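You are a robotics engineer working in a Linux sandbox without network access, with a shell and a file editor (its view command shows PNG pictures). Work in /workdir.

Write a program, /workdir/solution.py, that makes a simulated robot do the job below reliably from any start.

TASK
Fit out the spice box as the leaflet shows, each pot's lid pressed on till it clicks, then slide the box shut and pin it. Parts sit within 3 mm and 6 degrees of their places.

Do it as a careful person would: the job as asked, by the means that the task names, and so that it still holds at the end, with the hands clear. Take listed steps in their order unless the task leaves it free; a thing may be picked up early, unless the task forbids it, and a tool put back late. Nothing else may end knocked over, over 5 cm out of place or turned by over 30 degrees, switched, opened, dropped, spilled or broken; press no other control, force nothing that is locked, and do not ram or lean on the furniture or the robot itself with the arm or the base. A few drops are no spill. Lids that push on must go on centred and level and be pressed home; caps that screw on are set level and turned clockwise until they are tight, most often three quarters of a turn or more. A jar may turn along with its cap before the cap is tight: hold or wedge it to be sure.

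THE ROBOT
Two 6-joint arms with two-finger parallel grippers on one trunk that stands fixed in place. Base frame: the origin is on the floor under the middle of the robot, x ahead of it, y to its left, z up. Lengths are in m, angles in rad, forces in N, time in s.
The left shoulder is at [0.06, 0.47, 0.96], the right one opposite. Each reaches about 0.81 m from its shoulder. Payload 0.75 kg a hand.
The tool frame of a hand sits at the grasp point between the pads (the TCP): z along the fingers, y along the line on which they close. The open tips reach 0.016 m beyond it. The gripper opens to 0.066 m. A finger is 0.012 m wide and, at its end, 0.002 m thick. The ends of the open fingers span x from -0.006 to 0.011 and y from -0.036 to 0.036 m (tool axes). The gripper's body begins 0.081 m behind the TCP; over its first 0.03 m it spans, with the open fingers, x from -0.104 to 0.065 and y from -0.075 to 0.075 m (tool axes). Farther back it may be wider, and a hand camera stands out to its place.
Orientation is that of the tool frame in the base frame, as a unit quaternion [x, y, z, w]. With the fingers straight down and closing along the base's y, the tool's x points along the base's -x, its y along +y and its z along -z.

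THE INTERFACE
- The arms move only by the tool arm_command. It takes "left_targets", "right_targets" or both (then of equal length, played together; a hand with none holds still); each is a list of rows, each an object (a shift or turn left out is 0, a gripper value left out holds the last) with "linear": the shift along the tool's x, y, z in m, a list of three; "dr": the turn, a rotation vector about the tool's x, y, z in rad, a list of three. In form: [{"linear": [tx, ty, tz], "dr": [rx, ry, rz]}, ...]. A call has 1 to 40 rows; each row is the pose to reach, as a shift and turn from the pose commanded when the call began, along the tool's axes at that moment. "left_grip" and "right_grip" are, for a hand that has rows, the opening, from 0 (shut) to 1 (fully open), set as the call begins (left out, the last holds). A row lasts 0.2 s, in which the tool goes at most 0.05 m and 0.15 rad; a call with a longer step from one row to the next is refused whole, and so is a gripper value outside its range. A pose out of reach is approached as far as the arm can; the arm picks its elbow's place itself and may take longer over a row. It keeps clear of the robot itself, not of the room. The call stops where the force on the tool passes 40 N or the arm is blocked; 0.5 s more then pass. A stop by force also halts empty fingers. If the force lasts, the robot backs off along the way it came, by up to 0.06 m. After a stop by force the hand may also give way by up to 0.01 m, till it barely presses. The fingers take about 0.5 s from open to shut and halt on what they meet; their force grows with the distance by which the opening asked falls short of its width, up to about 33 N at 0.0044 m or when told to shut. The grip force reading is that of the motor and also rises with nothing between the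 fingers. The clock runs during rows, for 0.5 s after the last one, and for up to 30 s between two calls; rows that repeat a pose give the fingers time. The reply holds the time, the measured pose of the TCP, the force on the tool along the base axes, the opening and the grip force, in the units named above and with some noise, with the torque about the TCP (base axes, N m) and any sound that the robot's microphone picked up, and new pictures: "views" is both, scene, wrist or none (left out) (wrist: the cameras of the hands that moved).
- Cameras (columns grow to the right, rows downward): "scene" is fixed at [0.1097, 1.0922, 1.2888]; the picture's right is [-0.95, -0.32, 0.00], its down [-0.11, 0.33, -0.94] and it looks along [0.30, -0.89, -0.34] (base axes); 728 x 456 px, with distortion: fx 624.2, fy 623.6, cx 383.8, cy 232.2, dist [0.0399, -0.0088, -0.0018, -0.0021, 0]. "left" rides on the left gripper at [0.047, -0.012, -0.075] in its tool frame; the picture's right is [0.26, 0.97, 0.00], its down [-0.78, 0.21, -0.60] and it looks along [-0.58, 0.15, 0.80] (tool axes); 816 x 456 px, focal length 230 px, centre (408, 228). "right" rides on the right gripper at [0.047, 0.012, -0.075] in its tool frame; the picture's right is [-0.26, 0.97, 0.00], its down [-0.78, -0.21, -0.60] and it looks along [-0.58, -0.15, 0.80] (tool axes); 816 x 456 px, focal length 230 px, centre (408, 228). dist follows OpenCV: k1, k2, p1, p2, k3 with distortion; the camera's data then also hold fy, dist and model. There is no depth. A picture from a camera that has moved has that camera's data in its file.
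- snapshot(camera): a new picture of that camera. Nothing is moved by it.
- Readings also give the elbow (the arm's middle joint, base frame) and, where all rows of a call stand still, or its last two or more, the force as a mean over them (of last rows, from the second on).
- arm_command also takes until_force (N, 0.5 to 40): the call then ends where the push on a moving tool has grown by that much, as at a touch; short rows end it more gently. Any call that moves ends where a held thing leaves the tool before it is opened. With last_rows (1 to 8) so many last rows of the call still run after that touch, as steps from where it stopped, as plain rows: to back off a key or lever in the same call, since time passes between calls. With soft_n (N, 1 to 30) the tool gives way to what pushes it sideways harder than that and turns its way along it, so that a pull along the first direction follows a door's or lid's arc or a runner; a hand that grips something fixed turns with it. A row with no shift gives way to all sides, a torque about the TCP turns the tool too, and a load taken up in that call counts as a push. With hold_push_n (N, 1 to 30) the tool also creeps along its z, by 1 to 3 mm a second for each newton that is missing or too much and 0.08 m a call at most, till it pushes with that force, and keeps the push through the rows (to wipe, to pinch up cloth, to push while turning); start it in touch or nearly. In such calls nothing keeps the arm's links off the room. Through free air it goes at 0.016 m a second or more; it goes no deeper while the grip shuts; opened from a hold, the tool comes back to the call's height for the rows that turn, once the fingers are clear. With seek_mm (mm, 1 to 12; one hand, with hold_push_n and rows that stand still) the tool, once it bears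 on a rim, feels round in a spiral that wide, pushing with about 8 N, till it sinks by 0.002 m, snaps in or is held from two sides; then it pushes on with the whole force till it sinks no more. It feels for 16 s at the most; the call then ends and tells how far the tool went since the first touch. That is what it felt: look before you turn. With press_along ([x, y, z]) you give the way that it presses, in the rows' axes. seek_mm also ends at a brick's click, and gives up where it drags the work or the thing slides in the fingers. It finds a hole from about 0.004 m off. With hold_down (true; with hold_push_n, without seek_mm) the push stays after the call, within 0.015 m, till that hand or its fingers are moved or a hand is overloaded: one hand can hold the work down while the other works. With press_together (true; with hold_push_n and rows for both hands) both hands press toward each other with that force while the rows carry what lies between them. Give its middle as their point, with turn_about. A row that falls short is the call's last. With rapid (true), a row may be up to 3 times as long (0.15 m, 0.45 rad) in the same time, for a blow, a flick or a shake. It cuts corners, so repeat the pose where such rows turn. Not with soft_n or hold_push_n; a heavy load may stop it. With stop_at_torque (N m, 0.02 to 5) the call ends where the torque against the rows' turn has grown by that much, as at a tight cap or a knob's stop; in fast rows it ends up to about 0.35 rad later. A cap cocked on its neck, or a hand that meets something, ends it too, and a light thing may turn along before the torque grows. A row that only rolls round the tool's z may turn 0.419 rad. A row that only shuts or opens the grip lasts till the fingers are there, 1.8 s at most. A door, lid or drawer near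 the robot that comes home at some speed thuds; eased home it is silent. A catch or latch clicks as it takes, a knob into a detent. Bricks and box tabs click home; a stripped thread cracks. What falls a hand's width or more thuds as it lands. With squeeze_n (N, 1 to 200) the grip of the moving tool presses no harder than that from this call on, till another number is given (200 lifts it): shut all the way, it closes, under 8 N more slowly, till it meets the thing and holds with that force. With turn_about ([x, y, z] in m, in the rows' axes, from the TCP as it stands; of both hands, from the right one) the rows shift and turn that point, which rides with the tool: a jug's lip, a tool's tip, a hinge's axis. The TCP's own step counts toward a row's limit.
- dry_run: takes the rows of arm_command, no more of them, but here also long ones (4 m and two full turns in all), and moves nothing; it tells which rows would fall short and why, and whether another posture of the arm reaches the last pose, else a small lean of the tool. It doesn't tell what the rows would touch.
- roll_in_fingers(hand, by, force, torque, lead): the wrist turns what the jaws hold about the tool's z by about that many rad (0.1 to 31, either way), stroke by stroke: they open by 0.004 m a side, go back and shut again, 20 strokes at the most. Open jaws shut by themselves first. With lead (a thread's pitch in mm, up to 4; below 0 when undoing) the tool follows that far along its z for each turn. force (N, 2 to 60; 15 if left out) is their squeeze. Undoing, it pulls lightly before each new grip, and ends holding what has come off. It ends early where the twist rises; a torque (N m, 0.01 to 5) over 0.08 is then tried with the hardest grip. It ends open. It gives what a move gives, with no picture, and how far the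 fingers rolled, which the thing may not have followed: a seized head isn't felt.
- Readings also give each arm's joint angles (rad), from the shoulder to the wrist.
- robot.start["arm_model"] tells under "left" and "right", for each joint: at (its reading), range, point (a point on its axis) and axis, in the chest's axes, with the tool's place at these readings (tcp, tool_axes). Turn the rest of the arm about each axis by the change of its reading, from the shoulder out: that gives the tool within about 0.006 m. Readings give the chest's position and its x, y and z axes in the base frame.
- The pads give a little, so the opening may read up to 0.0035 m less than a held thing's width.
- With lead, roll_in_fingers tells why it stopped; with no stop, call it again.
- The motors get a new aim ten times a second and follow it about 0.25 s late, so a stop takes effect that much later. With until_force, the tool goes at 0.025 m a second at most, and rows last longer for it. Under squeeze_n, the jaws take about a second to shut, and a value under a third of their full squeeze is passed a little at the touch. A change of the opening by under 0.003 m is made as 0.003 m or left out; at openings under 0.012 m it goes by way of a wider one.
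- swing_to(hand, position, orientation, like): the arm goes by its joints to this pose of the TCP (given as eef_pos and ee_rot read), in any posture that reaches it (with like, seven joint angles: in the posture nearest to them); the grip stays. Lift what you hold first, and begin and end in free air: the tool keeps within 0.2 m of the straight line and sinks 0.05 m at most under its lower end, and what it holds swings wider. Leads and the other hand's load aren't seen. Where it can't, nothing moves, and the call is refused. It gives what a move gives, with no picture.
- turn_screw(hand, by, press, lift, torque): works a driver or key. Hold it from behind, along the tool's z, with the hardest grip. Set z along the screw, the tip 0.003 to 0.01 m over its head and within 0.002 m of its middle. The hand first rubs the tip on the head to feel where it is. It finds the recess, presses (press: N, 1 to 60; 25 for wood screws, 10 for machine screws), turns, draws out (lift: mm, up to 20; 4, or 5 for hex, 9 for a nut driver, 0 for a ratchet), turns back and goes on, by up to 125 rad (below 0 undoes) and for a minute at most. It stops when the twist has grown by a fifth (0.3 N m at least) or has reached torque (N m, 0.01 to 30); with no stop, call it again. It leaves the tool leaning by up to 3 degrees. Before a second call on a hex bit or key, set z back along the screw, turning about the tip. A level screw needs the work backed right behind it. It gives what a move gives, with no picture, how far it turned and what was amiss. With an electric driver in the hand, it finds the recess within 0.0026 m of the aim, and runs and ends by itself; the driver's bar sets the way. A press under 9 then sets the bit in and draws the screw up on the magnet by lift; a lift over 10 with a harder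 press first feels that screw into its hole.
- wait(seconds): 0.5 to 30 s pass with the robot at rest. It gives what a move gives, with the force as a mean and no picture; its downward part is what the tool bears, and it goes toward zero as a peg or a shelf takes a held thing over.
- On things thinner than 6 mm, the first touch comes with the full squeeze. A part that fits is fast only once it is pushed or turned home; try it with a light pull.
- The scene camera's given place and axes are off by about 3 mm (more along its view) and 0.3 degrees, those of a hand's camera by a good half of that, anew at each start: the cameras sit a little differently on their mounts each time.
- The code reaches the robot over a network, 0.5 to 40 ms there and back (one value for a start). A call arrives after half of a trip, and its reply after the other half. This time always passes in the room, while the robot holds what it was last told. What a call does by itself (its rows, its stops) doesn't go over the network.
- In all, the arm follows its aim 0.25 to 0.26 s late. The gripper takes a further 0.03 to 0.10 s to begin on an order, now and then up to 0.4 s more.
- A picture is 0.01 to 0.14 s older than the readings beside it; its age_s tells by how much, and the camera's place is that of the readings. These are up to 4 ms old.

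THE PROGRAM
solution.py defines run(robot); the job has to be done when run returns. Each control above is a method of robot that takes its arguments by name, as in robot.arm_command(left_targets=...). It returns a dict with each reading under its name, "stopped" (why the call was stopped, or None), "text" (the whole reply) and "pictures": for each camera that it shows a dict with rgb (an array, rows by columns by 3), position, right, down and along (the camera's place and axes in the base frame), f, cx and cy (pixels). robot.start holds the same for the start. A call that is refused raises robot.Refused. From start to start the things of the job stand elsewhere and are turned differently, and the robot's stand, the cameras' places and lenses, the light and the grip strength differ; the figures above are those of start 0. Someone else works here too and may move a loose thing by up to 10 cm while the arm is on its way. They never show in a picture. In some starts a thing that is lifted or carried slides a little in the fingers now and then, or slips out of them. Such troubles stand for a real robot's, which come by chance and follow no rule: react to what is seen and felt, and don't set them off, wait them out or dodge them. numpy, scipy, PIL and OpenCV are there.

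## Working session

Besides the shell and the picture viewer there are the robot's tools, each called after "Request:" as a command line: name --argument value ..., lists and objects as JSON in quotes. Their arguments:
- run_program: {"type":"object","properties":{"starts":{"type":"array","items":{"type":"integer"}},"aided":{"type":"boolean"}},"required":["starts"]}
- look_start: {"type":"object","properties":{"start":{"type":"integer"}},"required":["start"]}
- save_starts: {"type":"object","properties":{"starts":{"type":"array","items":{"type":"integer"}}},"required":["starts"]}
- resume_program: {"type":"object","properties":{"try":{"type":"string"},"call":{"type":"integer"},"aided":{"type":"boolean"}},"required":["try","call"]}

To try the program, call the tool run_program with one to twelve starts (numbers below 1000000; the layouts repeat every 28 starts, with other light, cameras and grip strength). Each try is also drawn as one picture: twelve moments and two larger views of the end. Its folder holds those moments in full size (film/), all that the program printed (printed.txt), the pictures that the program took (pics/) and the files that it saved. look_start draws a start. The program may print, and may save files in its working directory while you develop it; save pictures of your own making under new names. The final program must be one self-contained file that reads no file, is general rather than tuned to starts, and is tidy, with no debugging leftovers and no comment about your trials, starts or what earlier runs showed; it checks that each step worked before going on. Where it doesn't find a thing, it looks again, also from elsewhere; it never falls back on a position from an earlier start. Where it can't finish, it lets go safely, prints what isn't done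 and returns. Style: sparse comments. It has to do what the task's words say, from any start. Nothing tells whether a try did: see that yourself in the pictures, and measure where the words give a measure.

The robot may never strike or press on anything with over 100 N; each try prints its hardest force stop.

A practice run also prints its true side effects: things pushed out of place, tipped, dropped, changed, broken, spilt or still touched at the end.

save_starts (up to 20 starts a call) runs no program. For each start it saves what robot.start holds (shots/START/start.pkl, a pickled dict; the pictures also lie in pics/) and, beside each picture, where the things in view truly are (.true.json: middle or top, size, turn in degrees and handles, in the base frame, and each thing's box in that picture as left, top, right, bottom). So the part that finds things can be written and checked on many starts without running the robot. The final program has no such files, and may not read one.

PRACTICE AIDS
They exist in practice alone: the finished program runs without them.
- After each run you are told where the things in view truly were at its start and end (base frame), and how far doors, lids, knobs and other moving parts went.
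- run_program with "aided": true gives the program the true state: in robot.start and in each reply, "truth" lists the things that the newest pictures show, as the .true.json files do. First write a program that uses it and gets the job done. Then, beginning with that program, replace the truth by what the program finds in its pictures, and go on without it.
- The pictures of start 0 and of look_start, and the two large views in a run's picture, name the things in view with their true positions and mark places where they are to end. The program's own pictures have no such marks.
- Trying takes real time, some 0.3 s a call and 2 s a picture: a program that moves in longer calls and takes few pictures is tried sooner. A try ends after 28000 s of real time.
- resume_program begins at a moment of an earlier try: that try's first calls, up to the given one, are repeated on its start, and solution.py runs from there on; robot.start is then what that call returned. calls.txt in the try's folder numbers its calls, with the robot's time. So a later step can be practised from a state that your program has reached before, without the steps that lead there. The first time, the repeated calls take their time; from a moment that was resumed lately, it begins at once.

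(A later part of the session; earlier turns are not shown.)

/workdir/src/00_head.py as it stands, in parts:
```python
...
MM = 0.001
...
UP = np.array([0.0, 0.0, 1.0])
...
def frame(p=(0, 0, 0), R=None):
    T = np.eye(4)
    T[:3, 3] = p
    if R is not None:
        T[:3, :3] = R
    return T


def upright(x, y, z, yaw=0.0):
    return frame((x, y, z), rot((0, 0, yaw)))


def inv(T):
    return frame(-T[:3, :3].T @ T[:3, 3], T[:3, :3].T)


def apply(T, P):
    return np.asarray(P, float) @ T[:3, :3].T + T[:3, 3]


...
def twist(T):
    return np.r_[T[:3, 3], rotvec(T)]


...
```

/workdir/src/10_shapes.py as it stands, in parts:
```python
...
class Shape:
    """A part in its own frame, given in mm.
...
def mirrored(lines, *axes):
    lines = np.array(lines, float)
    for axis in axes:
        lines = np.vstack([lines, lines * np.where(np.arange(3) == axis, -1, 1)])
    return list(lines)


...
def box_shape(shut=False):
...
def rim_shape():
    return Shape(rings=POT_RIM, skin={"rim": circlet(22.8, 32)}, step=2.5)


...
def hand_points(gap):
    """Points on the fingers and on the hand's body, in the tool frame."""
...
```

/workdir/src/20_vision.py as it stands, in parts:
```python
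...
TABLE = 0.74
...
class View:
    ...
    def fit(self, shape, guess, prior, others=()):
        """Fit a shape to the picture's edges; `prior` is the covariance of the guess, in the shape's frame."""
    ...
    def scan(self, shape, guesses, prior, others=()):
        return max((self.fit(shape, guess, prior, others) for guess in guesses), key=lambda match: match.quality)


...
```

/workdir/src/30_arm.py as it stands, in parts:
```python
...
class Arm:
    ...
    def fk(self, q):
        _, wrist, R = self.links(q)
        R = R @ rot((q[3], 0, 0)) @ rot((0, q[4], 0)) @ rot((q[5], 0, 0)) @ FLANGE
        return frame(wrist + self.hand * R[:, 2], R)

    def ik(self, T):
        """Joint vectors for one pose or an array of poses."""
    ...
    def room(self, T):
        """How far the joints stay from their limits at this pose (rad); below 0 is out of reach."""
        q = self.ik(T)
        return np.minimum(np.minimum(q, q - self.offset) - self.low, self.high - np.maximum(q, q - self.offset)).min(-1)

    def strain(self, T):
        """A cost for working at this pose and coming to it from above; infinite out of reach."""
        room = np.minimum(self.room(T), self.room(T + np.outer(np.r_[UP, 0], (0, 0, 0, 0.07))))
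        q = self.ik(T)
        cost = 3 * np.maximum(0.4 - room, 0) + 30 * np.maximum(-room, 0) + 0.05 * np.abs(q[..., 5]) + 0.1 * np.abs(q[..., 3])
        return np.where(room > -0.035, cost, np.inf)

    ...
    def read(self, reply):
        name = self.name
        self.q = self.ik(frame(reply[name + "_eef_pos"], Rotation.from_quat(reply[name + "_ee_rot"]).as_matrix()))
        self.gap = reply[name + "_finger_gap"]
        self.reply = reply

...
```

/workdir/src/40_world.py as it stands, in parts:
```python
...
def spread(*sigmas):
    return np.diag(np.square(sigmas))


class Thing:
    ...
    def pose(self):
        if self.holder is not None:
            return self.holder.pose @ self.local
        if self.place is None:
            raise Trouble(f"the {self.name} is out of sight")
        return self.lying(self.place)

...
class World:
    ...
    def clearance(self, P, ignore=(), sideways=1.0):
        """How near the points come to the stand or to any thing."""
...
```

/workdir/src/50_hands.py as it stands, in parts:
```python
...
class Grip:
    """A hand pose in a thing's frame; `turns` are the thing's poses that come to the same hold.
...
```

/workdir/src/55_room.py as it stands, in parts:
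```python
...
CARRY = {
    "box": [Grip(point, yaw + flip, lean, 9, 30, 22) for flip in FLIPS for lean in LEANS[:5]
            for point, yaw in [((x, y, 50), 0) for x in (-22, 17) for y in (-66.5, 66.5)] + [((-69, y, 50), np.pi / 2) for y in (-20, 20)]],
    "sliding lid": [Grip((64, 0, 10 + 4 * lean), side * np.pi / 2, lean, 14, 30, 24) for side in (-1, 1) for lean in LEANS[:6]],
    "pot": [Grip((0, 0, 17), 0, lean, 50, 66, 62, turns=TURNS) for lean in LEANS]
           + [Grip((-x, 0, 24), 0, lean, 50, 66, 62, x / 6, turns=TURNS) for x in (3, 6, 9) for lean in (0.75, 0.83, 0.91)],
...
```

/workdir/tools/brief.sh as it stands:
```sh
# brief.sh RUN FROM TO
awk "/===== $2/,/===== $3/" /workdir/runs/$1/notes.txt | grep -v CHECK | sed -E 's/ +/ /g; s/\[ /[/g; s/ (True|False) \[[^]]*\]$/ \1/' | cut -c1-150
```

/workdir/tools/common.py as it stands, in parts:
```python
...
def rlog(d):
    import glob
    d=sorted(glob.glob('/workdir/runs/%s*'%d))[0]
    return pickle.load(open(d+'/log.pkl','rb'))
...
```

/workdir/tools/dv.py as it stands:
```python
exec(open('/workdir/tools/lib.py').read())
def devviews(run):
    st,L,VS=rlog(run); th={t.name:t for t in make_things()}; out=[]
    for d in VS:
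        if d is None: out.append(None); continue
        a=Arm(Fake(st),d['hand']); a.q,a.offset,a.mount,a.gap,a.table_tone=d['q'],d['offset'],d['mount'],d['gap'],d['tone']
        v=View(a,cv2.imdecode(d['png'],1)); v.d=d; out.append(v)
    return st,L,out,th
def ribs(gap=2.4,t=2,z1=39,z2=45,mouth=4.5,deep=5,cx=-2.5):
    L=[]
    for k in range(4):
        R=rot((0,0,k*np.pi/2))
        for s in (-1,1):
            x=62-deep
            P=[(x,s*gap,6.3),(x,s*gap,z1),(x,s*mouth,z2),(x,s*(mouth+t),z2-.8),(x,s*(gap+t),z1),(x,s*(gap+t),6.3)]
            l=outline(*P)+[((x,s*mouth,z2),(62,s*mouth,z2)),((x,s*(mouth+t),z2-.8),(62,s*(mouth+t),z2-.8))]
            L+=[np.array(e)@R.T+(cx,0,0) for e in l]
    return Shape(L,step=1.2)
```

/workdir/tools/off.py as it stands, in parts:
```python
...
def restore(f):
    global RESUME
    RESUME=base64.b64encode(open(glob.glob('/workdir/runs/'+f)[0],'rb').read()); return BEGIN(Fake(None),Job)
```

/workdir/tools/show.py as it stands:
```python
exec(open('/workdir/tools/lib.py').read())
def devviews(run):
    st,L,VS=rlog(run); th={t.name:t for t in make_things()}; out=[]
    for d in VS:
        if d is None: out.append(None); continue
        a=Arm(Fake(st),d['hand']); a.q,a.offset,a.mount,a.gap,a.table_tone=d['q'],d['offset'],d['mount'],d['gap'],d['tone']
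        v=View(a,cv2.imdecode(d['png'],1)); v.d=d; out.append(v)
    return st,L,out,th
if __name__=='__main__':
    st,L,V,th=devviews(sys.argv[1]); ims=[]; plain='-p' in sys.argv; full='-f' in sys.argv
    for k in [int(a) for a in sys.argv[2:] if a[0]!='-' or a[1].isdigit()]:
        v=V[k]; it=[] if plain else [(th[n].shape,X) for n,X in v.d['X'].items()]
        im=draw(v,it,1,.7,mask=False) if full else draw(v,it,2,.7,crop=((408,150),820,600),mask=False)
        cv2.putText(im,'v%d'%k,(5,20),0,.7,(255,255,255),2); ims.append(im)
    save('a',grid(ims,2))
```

View /workdir/v/a.png

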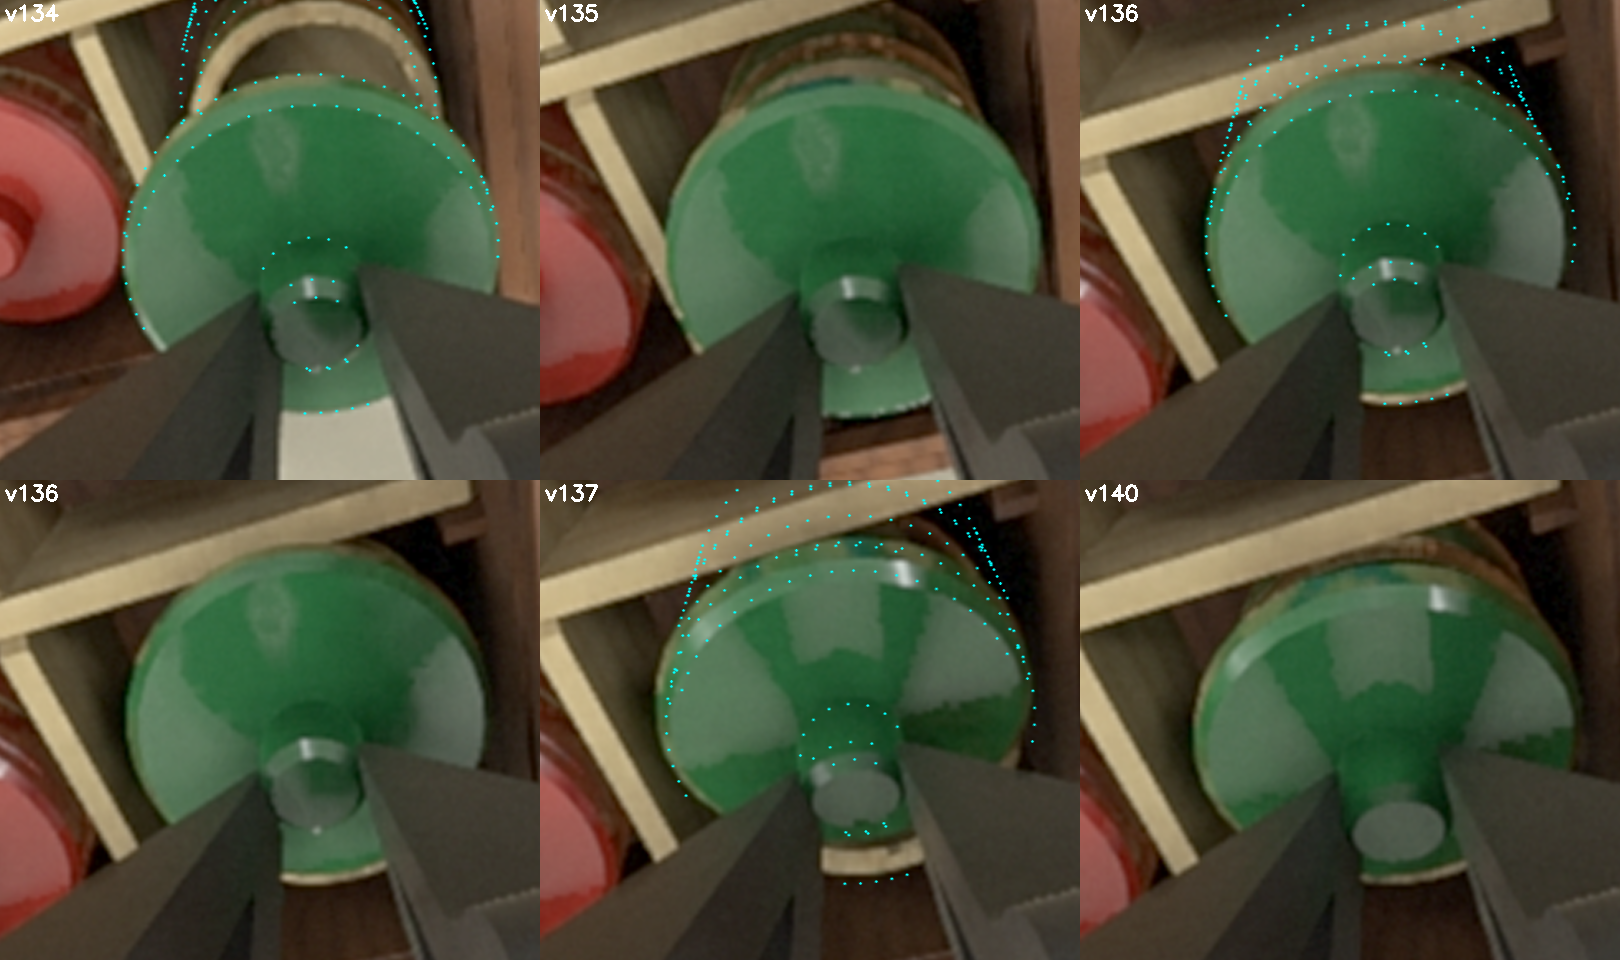

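```bash
cd /workdir; export OMP_NUM_THREADS=1 OPENBLAS_NUM_THREADS=1; grep -h "locate green pot q\|confirm green pot T" runs/022_start137/notes.txt;  cat > /tmp/a.py <<'E'
exec(open('/workdir/tools/dv.py').read())
import glob,re
np.set_printoptions(suppress=True,linewidth=170,precision=1)
for run in ('022_start137','022_start136','022_start134','022_start130'):
  st,L,V,th=devviews(run); rim=rim_shape(); last=None
  for k,v in enumerate(V):
    h=v.d['held']
    if h and 'pot lid' in h:
        n=h[:-4]; X=v.d['X'][n]; rel=(inv(X)@v.d['X'][h])[:3,3]*1000
        if np.hypot(*rel[:2])<10 and rel[2]>45:
            oth=[(th[a].shape,Y) for a,Y in v.d['X'].items() if a!=n]
            m=v.scan(rim,[X@frame((x*MM,y*MM,0)) for x in (-3,0,3) for y in (-3,0,3)],spread(1.5*MM,1.5*MM,.3*MM,.004,.004,0),oth)
            print(run[-3:],k,n,'h %.0f q %.2f seen %.2f'%(rel[2]-26,m.quality,m.seen),(inv(v.d['X']['box'])@X)[:2,3]*1000,((inv(v.d['X']['box'])@m.X)-(inv(v.d['X']['box'])@X))[:2,3]*1000)
E
python3 /tmp/a.py
```

```text
[286 v93] locate green pot q 0.66 seen 0.76 like 0.50 [-0.4  0.4  0.6  1.5 -2.4  0. ]
[286 v93] confirm green pot True [-1.1 -0.6  0.6]
137 104 red pot h 51 q 0.81 seen 0.52 [-34.2  35.1] [-1.5 -1.2]
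137 105 red pot h 30 q 0.76 seen 0.46 [-34.2  35.1] [-1.6 -1.1]
137 106 red pot h 28 q 0.73 seen 0.46 [-34.2  35.1] [-1.6 -1.1]
137 119 yellow pot h 54 q 0.70 seen 0.41 [31.2 34.6] [0.4 0.5]
137 120 yellow pot h 27 q 0.89 seen 0.10 [31.2 34.6] [-2.6 -3.5]
137 134 green pot h 56 q 0.74 seen 0.44 [-37.1 -34.1] [-6.4 -0.1]
137 135 green pot h 30 q 0.72 seen 0.33 [-37.1 -34.1] [-4.9 -0.1]
137 154 blue pot h 53 q 0.70 seen 0.40 [ 32.  -33.8] [-0. -1.]
137 155 blue pot h 29 q 0.68 seen 0.21 [ 32.  -33.8] [-0.1 -1.1]
137 156 blue pot h 29 q 0.60 seen 0.25 [ 32.  -33.8] [-0.1 -1. ]
136 109 red pot h 56 q 0.77 seen 0.52 [-37.2  34.8] [ 0.1 -0.4]
136 110 red pot h 29 q 0.72 seen 0.44 [-37.2  34.8] [ 0.2 -0.6]
136 123 yellow pot h 54 q 0.71 seen 0.52 [32.1 34.5] [-0.4 -1.4]
136 124 yellow pot h 27 q 0.68 seen 0.45 [32.1 34.5] [ 0.  -1.6]
136 138 green pot h 54 q 0.83 seen 0.38 [-36.7 -35.1] [ 0.5 -0. ]
136 139 green pot h 28 q 0.80 seen 0.14 [-36.7 -35.1] [-0.8 -3.5]
136 154 blue pot h 55 q 0.74 seen 0.54 [ 32.  -32.5] [0.2 0.2]
136 155 blue pot h 28 q 0.76 seen 0.42 [ 32.  -32.5] [0.5 0.2]
134 104 red pot h 55 q 0.76 seen 0.54 [-36.2  33.9] [-1.  -0.5]
134 105 red pot h 28 q 0.80 seen 0.41 [-36.2  33.9] [-0.9 -0.5]
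134 116 yellow pot h 55 q 0.66 seen 0.54 [30.5 34.5] [ 0.7 -0.4]
134 117 yellow pot h 27 q 0.73 seen 0.45 [30.5 34.5] [ 0.4 -0.2]
134 130 green pot h 54 q 0.75 seen 0.27 [-35.9 -35.3] [-0.9 -0.2]
134 131 green pot h 28 q 0.71 seen 0.21 [-35.9 -35.3] [-1.1 -0.4]
134 144 blue pot h 56 q 0.68 seen 0.44 [ 31.2 -33. ] [-0.1 -1.5]
134 145 blue pot h 28 q 0.64 seen 0.24 [ 31.2 -33. ] [-0.  -1.5]
130 110 red pot h 57 q 0.82 seen 0.56 [-36.3  34.4] [ 0.8 -0.3]
130 111 red pot h 29 q 0.75 seen 0.45 [-36.3  34.4] [ 0.7 -0.1]
130 125 yellow pot h 53 q 0.73 seen 0.32 [30.1 35.2] [0.4 0.1]
130 126 yellow pot h 28 q 0.69 seen 0.14 [30.1 35.2] [-0.1 -3.9]
130 139 green pot h 56 q 0.87 seen 0.55 [-36.9 -32.8] [ 0.8 -0.5]
130 140 green pot h 27 q 0.76 seen 0.42 [-36.9 -32.8] [ 0.6 -0.6]
130 153 blue pot h 52 q 0.84 seen 0.37 [ 30.8 -36.1] [-0.6 -0.4]
130 154 blue pot h 27 q 0.86 seen 0.11 [ 30.8 -36.1] [-0.2 -3.8]
```

```bash
cd /workdir; export OMP_NUM_THREADS=1 OPENBLAS_NUM_THREADS=1; ls runs/022_start139; grep "\] rel" runs/022_start137/notes.txt | sed -E 's/ +/ /g' | awk -F'[][]' '{print $2,$6}' | awk 'NR%4==0' | tr '\n' ';' | cut -c1-900; echo; cat tools/off.py; cat > /tmp/a.py <<'E'
exec(open('/workdir/tools/off.py').read())
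np.set_printoptions(suppress=True,linewidth=170,precision=3)
H=restore('022_start139/ck_05.pkl'); a=H.right
print('upper',a.upper,'fore',a.fore,'hand',a.hand,'crook',a.crook,'shoulder',a.shoulder); print(a.low,a.high, a.offset)
for x,lean,z in [(0,.75,17),(9,.75,24),(9,.91,24),(9,1.0,26),(9,1.1,28),(0,1.1,28),(0,1.2,28)]:
    g=Grip((-x,0,z),0,lean,50,66,62)
    low=apply(g.tool,hand_points(.066))[:,2].min()
    best=None
    for r in np.arange(.6,.85,.002):
        T=upright(a.shoulder[0]+r,a.shoulder[1],TABLE)@g.tool
        if np.isfinite(a.strain(T)): best=r,a.ik(T)
    print(x,lean,z,'low %.1f'%(low*1000),best)
E
python3 /tmp/a.py
```

```text
calls.txt
ck_00.pkl
ck_01.pkl
ck_02.pkl
ck_03.pkl
ck_04.pkl
ck_05.pkl
film
film.png
log.pkl
notes.txt
pics
printed.txt
solution.py
89 v36  485.1 -143.6 -2090. ;101 v40  484.5 -143.9 -2089.5;132 v49  481.4 -145. -2267.3;152 v55  479.6 -144.7 -2427.7;164 v59  479.3 -144.9 -2429.5;189 v68  479.1 -144.4 -2425.9;237 v80 ;302 v98  476.4 -145.6 -2431.3;335 v107  476.1 -145.8 -2429.2;352 v111 ;394 v123  476.1 -145.6 -2433.1;446 v135  470.7 -150.4 -2436.6;459 v139  470.5 -150.7 -2434.5;525 v155  476. -146.2 -2430.9;539 v159  475.8 -146.5 -2430.2;603 v174  475.2 -146.6 -2437.7;611 v178  475.8 -146. -2432.4;

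exec(open('/workdir/tools/lib.py').read()); exec(open('/workdir/tools/dev.py').read())
import base64
NOTE=print; Hands.note=lambda s,*w:print(*w)
def restore(f):
    global RESUME
    RESUME=base64.b64encode(open(glob.glob('/workdir/runs/'+f)[0],'rb').read()); return BEGIN(Fake(None),Job)
upper 0.3058826245473907 fore 0.29998143275876255 hand 0.19967976862967365 crook 0.1960410697495023 shoulder [ 0.06 -0.47  0.96]
[-2.954 -1.715  0.496 -2.954  0.3   -2.954] [2.954 1.172 3.007 2.954 2.099 2.954] [ 0.009  0.003 -0.008  0.031 -0.062  0.004]
0 0.75 17 low 11.4 (np.float64(0.7280000000000001), array([0.   , 1.204, 0.697, 0.   , 0.491, 0.   ]))
9 0.75 24 low 18.4 (np.float64(0.7380000000000001), array([0.   , 1.195, 0.69 , 0.   , 0.506, 0.   ]))
9 0.91 24 low 18.2 (np.float64(0.7540000000000001), array([0.   , 1.206, 0.755, 0.   , 0.27 , 0.   ]))
9 1.0 26 low 20.2 None
9 1.1 28 low 13.6 None
0 1.1 28 low 13.6 None
0 1.2 28 low 2.8 None
```

```bash
cd /workdir; export OMP_NUM_THREADS=1 OPENBLAS_NUM_THREADS=1; bash tools/brief.sh 022_start137 "press on the green" "press on the blue" | head -24; cat > /tmp/a.py <<'E'
exec(open('/workdir/tools/off.py').read())
np.set_printoptions(suppress=True,linewidth=170,precision=3)
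H=restore('022_start139/ck_05.pkl'); a=H.right; p=H.things['green pot']; print(p.place, twist(H.world.stand))
st,L,VS=rlog('022_start139'); d=VS[81]; cam=a.fk(d['q']+d['offset'])@d['mount']; p.place[:2]=(cam@d['X']['green pot'])[:2,3]; print(p.place,np.linalg.norm(p.place[:2]-a.shoulder[:2]))
for g in CARRY['pot'][-9:]:
    T=p.pose@g.turns@g.tool; c=a.strain(T); k=a.room(T).argmax(); Q=apply(T[k],hand_points(.066))
    print(round(g.cost,2),'room %.3f'%a.room(T)[k],c[k],a.ik(T[k]),'clear %.3f'%H.world.clearance(np.vstack([Q+h*UP for h in (0,.02,.05)]),[p]))
E
python3 /tmp/a.py
```

```text
[405 v126] ===== press on the green lid
[406 v126] fetch green pot lid None
[406 v126] relocate green pot lid present 18.62 ('left', np.float64(0.36), 0.3, array([380. , -52. , -1047.2]), 'total 0.74')
[409 v127] take green pot lid True
[415 v128] take green pot lid True
[418 v128] err [0.3 0.6 0.5 2.7 -1. 6.5]
[419 v128] gap 12.3 [-0.1 0.7 0. 5.9 -0.3 2.9]
[421 v129] feel green pot lid q 0.80 0.80 seen 0.59 gap 12.3 [-0.3 0. 0.2 12.2 -2.4 -3.8]
[423 v130] feel green pot lid q 0.74 0.74 seen 0.59 gap 12.3 [-0.2 0. -0.1 8. -8. -2.5]
[427 v130] fetch green pot lid (np.float64(0.16), 0.15)
[430 v131] track green pot lid q 0.57 seen 1.00 like 0.82 False
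[430 v131] take green pot lid True
[434 v132] track box q 0.89 seen 0.16 like 1.00 [8.7 -0.4 2.2 11.9 2.6 -1.2]
[434 v132] track green pot lid q 0.54 seen 0.87 like 0.77 False
[434 v132] take green pot lid True
[439 v132] err [-0.7 -1.1 -1.4 2.1 2.4 0.9]
[440 v132] gap 12.3 [-0.6 -0.9 -1.9 3.2 0.6 -0.9]
[442 v133] feel green pot lid q 0.55 0.55 seen 0.61 gap 12.3 [1.4 -0.2 1.8 -4.2 5.3 0.5]
[444 v134] feel green pot lid q 0.78 0.79 seen 0.61 gap 12.3 [1.6 -0. 1. 0. 15.9 -0. ]
[446 v135] feel green pot lid q 0.64 0.65 seen 0.61 gap 12.3 [1.8 0. 0.1 -3.5 1.3 0.6]
[446 v135] rel [0.8 0.3 30.7 -0.7 -12.8 -4.1] True
[448 v136] feel green pot lid q 0.74 0.73 seen 0.64 gap 12.3 [2.5 0.1 3.6 1.1 -15.4 -0.1]
[448 v136] rel [-0.4 0.7 7.5 -4.5 -16.7 -1.9] True
[453 v137] feel green pot lid q 0.51 0.51 seen 0.66 gap 12.3 [4.4 0.2 1.8 -4.5 9.3 0.9]
[ 0.636 -0.052  0.   ] [ 0.744 -0.085  0.74   0.     0.     0.052]
[ 0.669 -0.01   0.   ] 0.7631765431641832
1.25 room -0.300 inf [ 0.781  1.433  0.196 -0.6    1.017  0.973] clear 0.030
1.33 room -0.300 inf [ 0.795  1.452  0.196 -0.694  0.967  1.044] clear 0.027
1.41 room -0.160 inf [ 0.681  1.331  0.496 -0.304  0.427  0.375] clear 0.030
1.75 room -0.300 inf [ 0.785  1.433  0.196 -0.601  1.019  0.976] clear 0.030
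1.83 room -0.299 inf [ 0.679  1.457  0.198 -0.185  0.672  0.251] clear 0.030
1.91 room -0.131 inf [ 0.682  1.303  0.555 -0.327  0.399  0.4  ] clear 0.030
2.25 room -0.300 inf [ 0.788  1.433  0.196 -0.603  1.021  0.979] clear 0.030
2.33 room -0.188 inf [ 0.68   1.36   0.394 -0.213  0.574  0.286] clear 0.030
2.41 room -0.106 inf [ 0.683  1.278  0.606 -0.349  0.374  0.425] clear 0.030
```

```bash
cd /workdir; export OMP_NUM_THREADS=1 OPENBLAS_NUM_THREADS=1; cat > /tmp/a.py <<'E'
exec(open('/workdir/tools/dv.py').read())
np.set_printoptions(suppress=True,linewidth=170,precision=1)
st,L,V,th=devviews('022_start137')
b=box_shape(); b2=box_shape()
cross=mirrored([((4,2,44.3),(58,2,44.3)),((2,4,44.3),(2,58,44.3))],0,1)
c=Shape(list(np.add(cross,(-2.5,0,0))))
for a in ('points','tangents','facing','sure'): setattr(b2,a,np.concatenate([getattr(b,a),getattr(c,a)]))
for k in (132,133,134,135,136,137,139,140,142):
    v=V[k]; X=v.d['X']['box']; oth=[(th[n].shape,Y) for n,Y in v.d['X'].items() if n!='box']
    s='%d'%k
    for sh in (b,b2):
        s+=' |'
        for dx in (0,-4,-8):
            D=X@frame((dx*MM,0,0))@inv(X)
            o2=[(th[n].shape,Y if n==v.d['held'] or n in('rack','sliding lid','pin') else D@Y) for n,Y in v.d['X'].items() if n!='box']
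            m=v.fit(sh,D@X,spread(.0012,.0012,.001,.005,.005,.005),o2); s+='  q %.2f s %.2f x %.1f'%(m.quality,m.seen,twist(inv(X)@m.X)[0]*1000)
    print(s)
E
python3 /tmp/a.py; python3 tools/show.py 022_start137 132 134 -f
```

```text
132 |  q 0.82 s 0.16 x 0.1  q 0.75 s 0.16 x -3.3  q 0.70 s 0.16 x -6.2 |  q 0.63 s 0.24 x -0.8  q 0.79 s 0.23 x -4.3  q 0.64 s 0.19 x -6.1
133 |  q 0.86 s 0.21 x -0.3  q 0.80 s 0.21 x -2.6  q 0.72 s 0.21 x -5.6 |  q 0.73 s 0.28 x 0.9  q 0.65 s 0.23 x -6.0  q 0.65 s 0.24 x -5.8
134 |  q 0.89 s 0.31 x 0.1  q 0.91 s 0.30 x -6.4  q 0.91 s 0.29 x -8.0 |  q 0.77 s 0.40 x -2.7  q 0.79 s 0.39 x -6.9  q 0.80 s 0.39 x -6.9
135 |  q 0.90 s 0.25 x 0.5  q 0.90 s 0.25 x -3.2  q 0.93 s 0.25 x -8.6 |  q 0.72 s 0.38 x -2.3  q 0.79 s 0.37 x -4.8  q 0.79 s 0.37 x -8.9
136 |  q 0.88 s 0.20 x 0.1  q 0.85 s 0.21 x -2.3  q 0.89 s 0.20 x -8.8 |  q 0.64 s 0.33 x -2.1  q 0.71 s 0.33 x -4.7  q 0.74 s 0.32 x -8.9
137 |  q 0.87 s 0.20 x -0.0  q 0.87 s 0.20 x -8.4  q 0.88 s 0.20 x -8.7 |  q 0.73 s 0.27 x -2.2  q 0.77 s 0.28 x -4.8  q 0.82 s 0.27 x -9.3
139 |  q 0.84 s 0.20 x 0.0  q 0.84 s 0.20 x -2.7  q 0.90 s 0.19 x -8.4 |  q 0.72 s 0.28 x -2.8  q 0.78 s 0.27 x -4.8  q 0.78 s 0.27 x -9.2
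140 |  q 0.84 s 0.19 x 0.1  q 0.86 s 0.18 x -0.1  q 0.90 s 0.18 x -8.7 |  q 0.60 s 0.30 x -0.1  q 0.74 s 0.27 x -5.0  q 0.76 s 0.28 x -9.4
142 |  q 0.88 s 0.30 x 0.2  q 0.88 s 0.30 x 0.0  q 0.88 s 0.30 x -9.2 |  q 0.70 s 0.42 x -0.1  q 0.73 s 0.42 x -5.3  q 0.78 s 0.42 x -9.3
```

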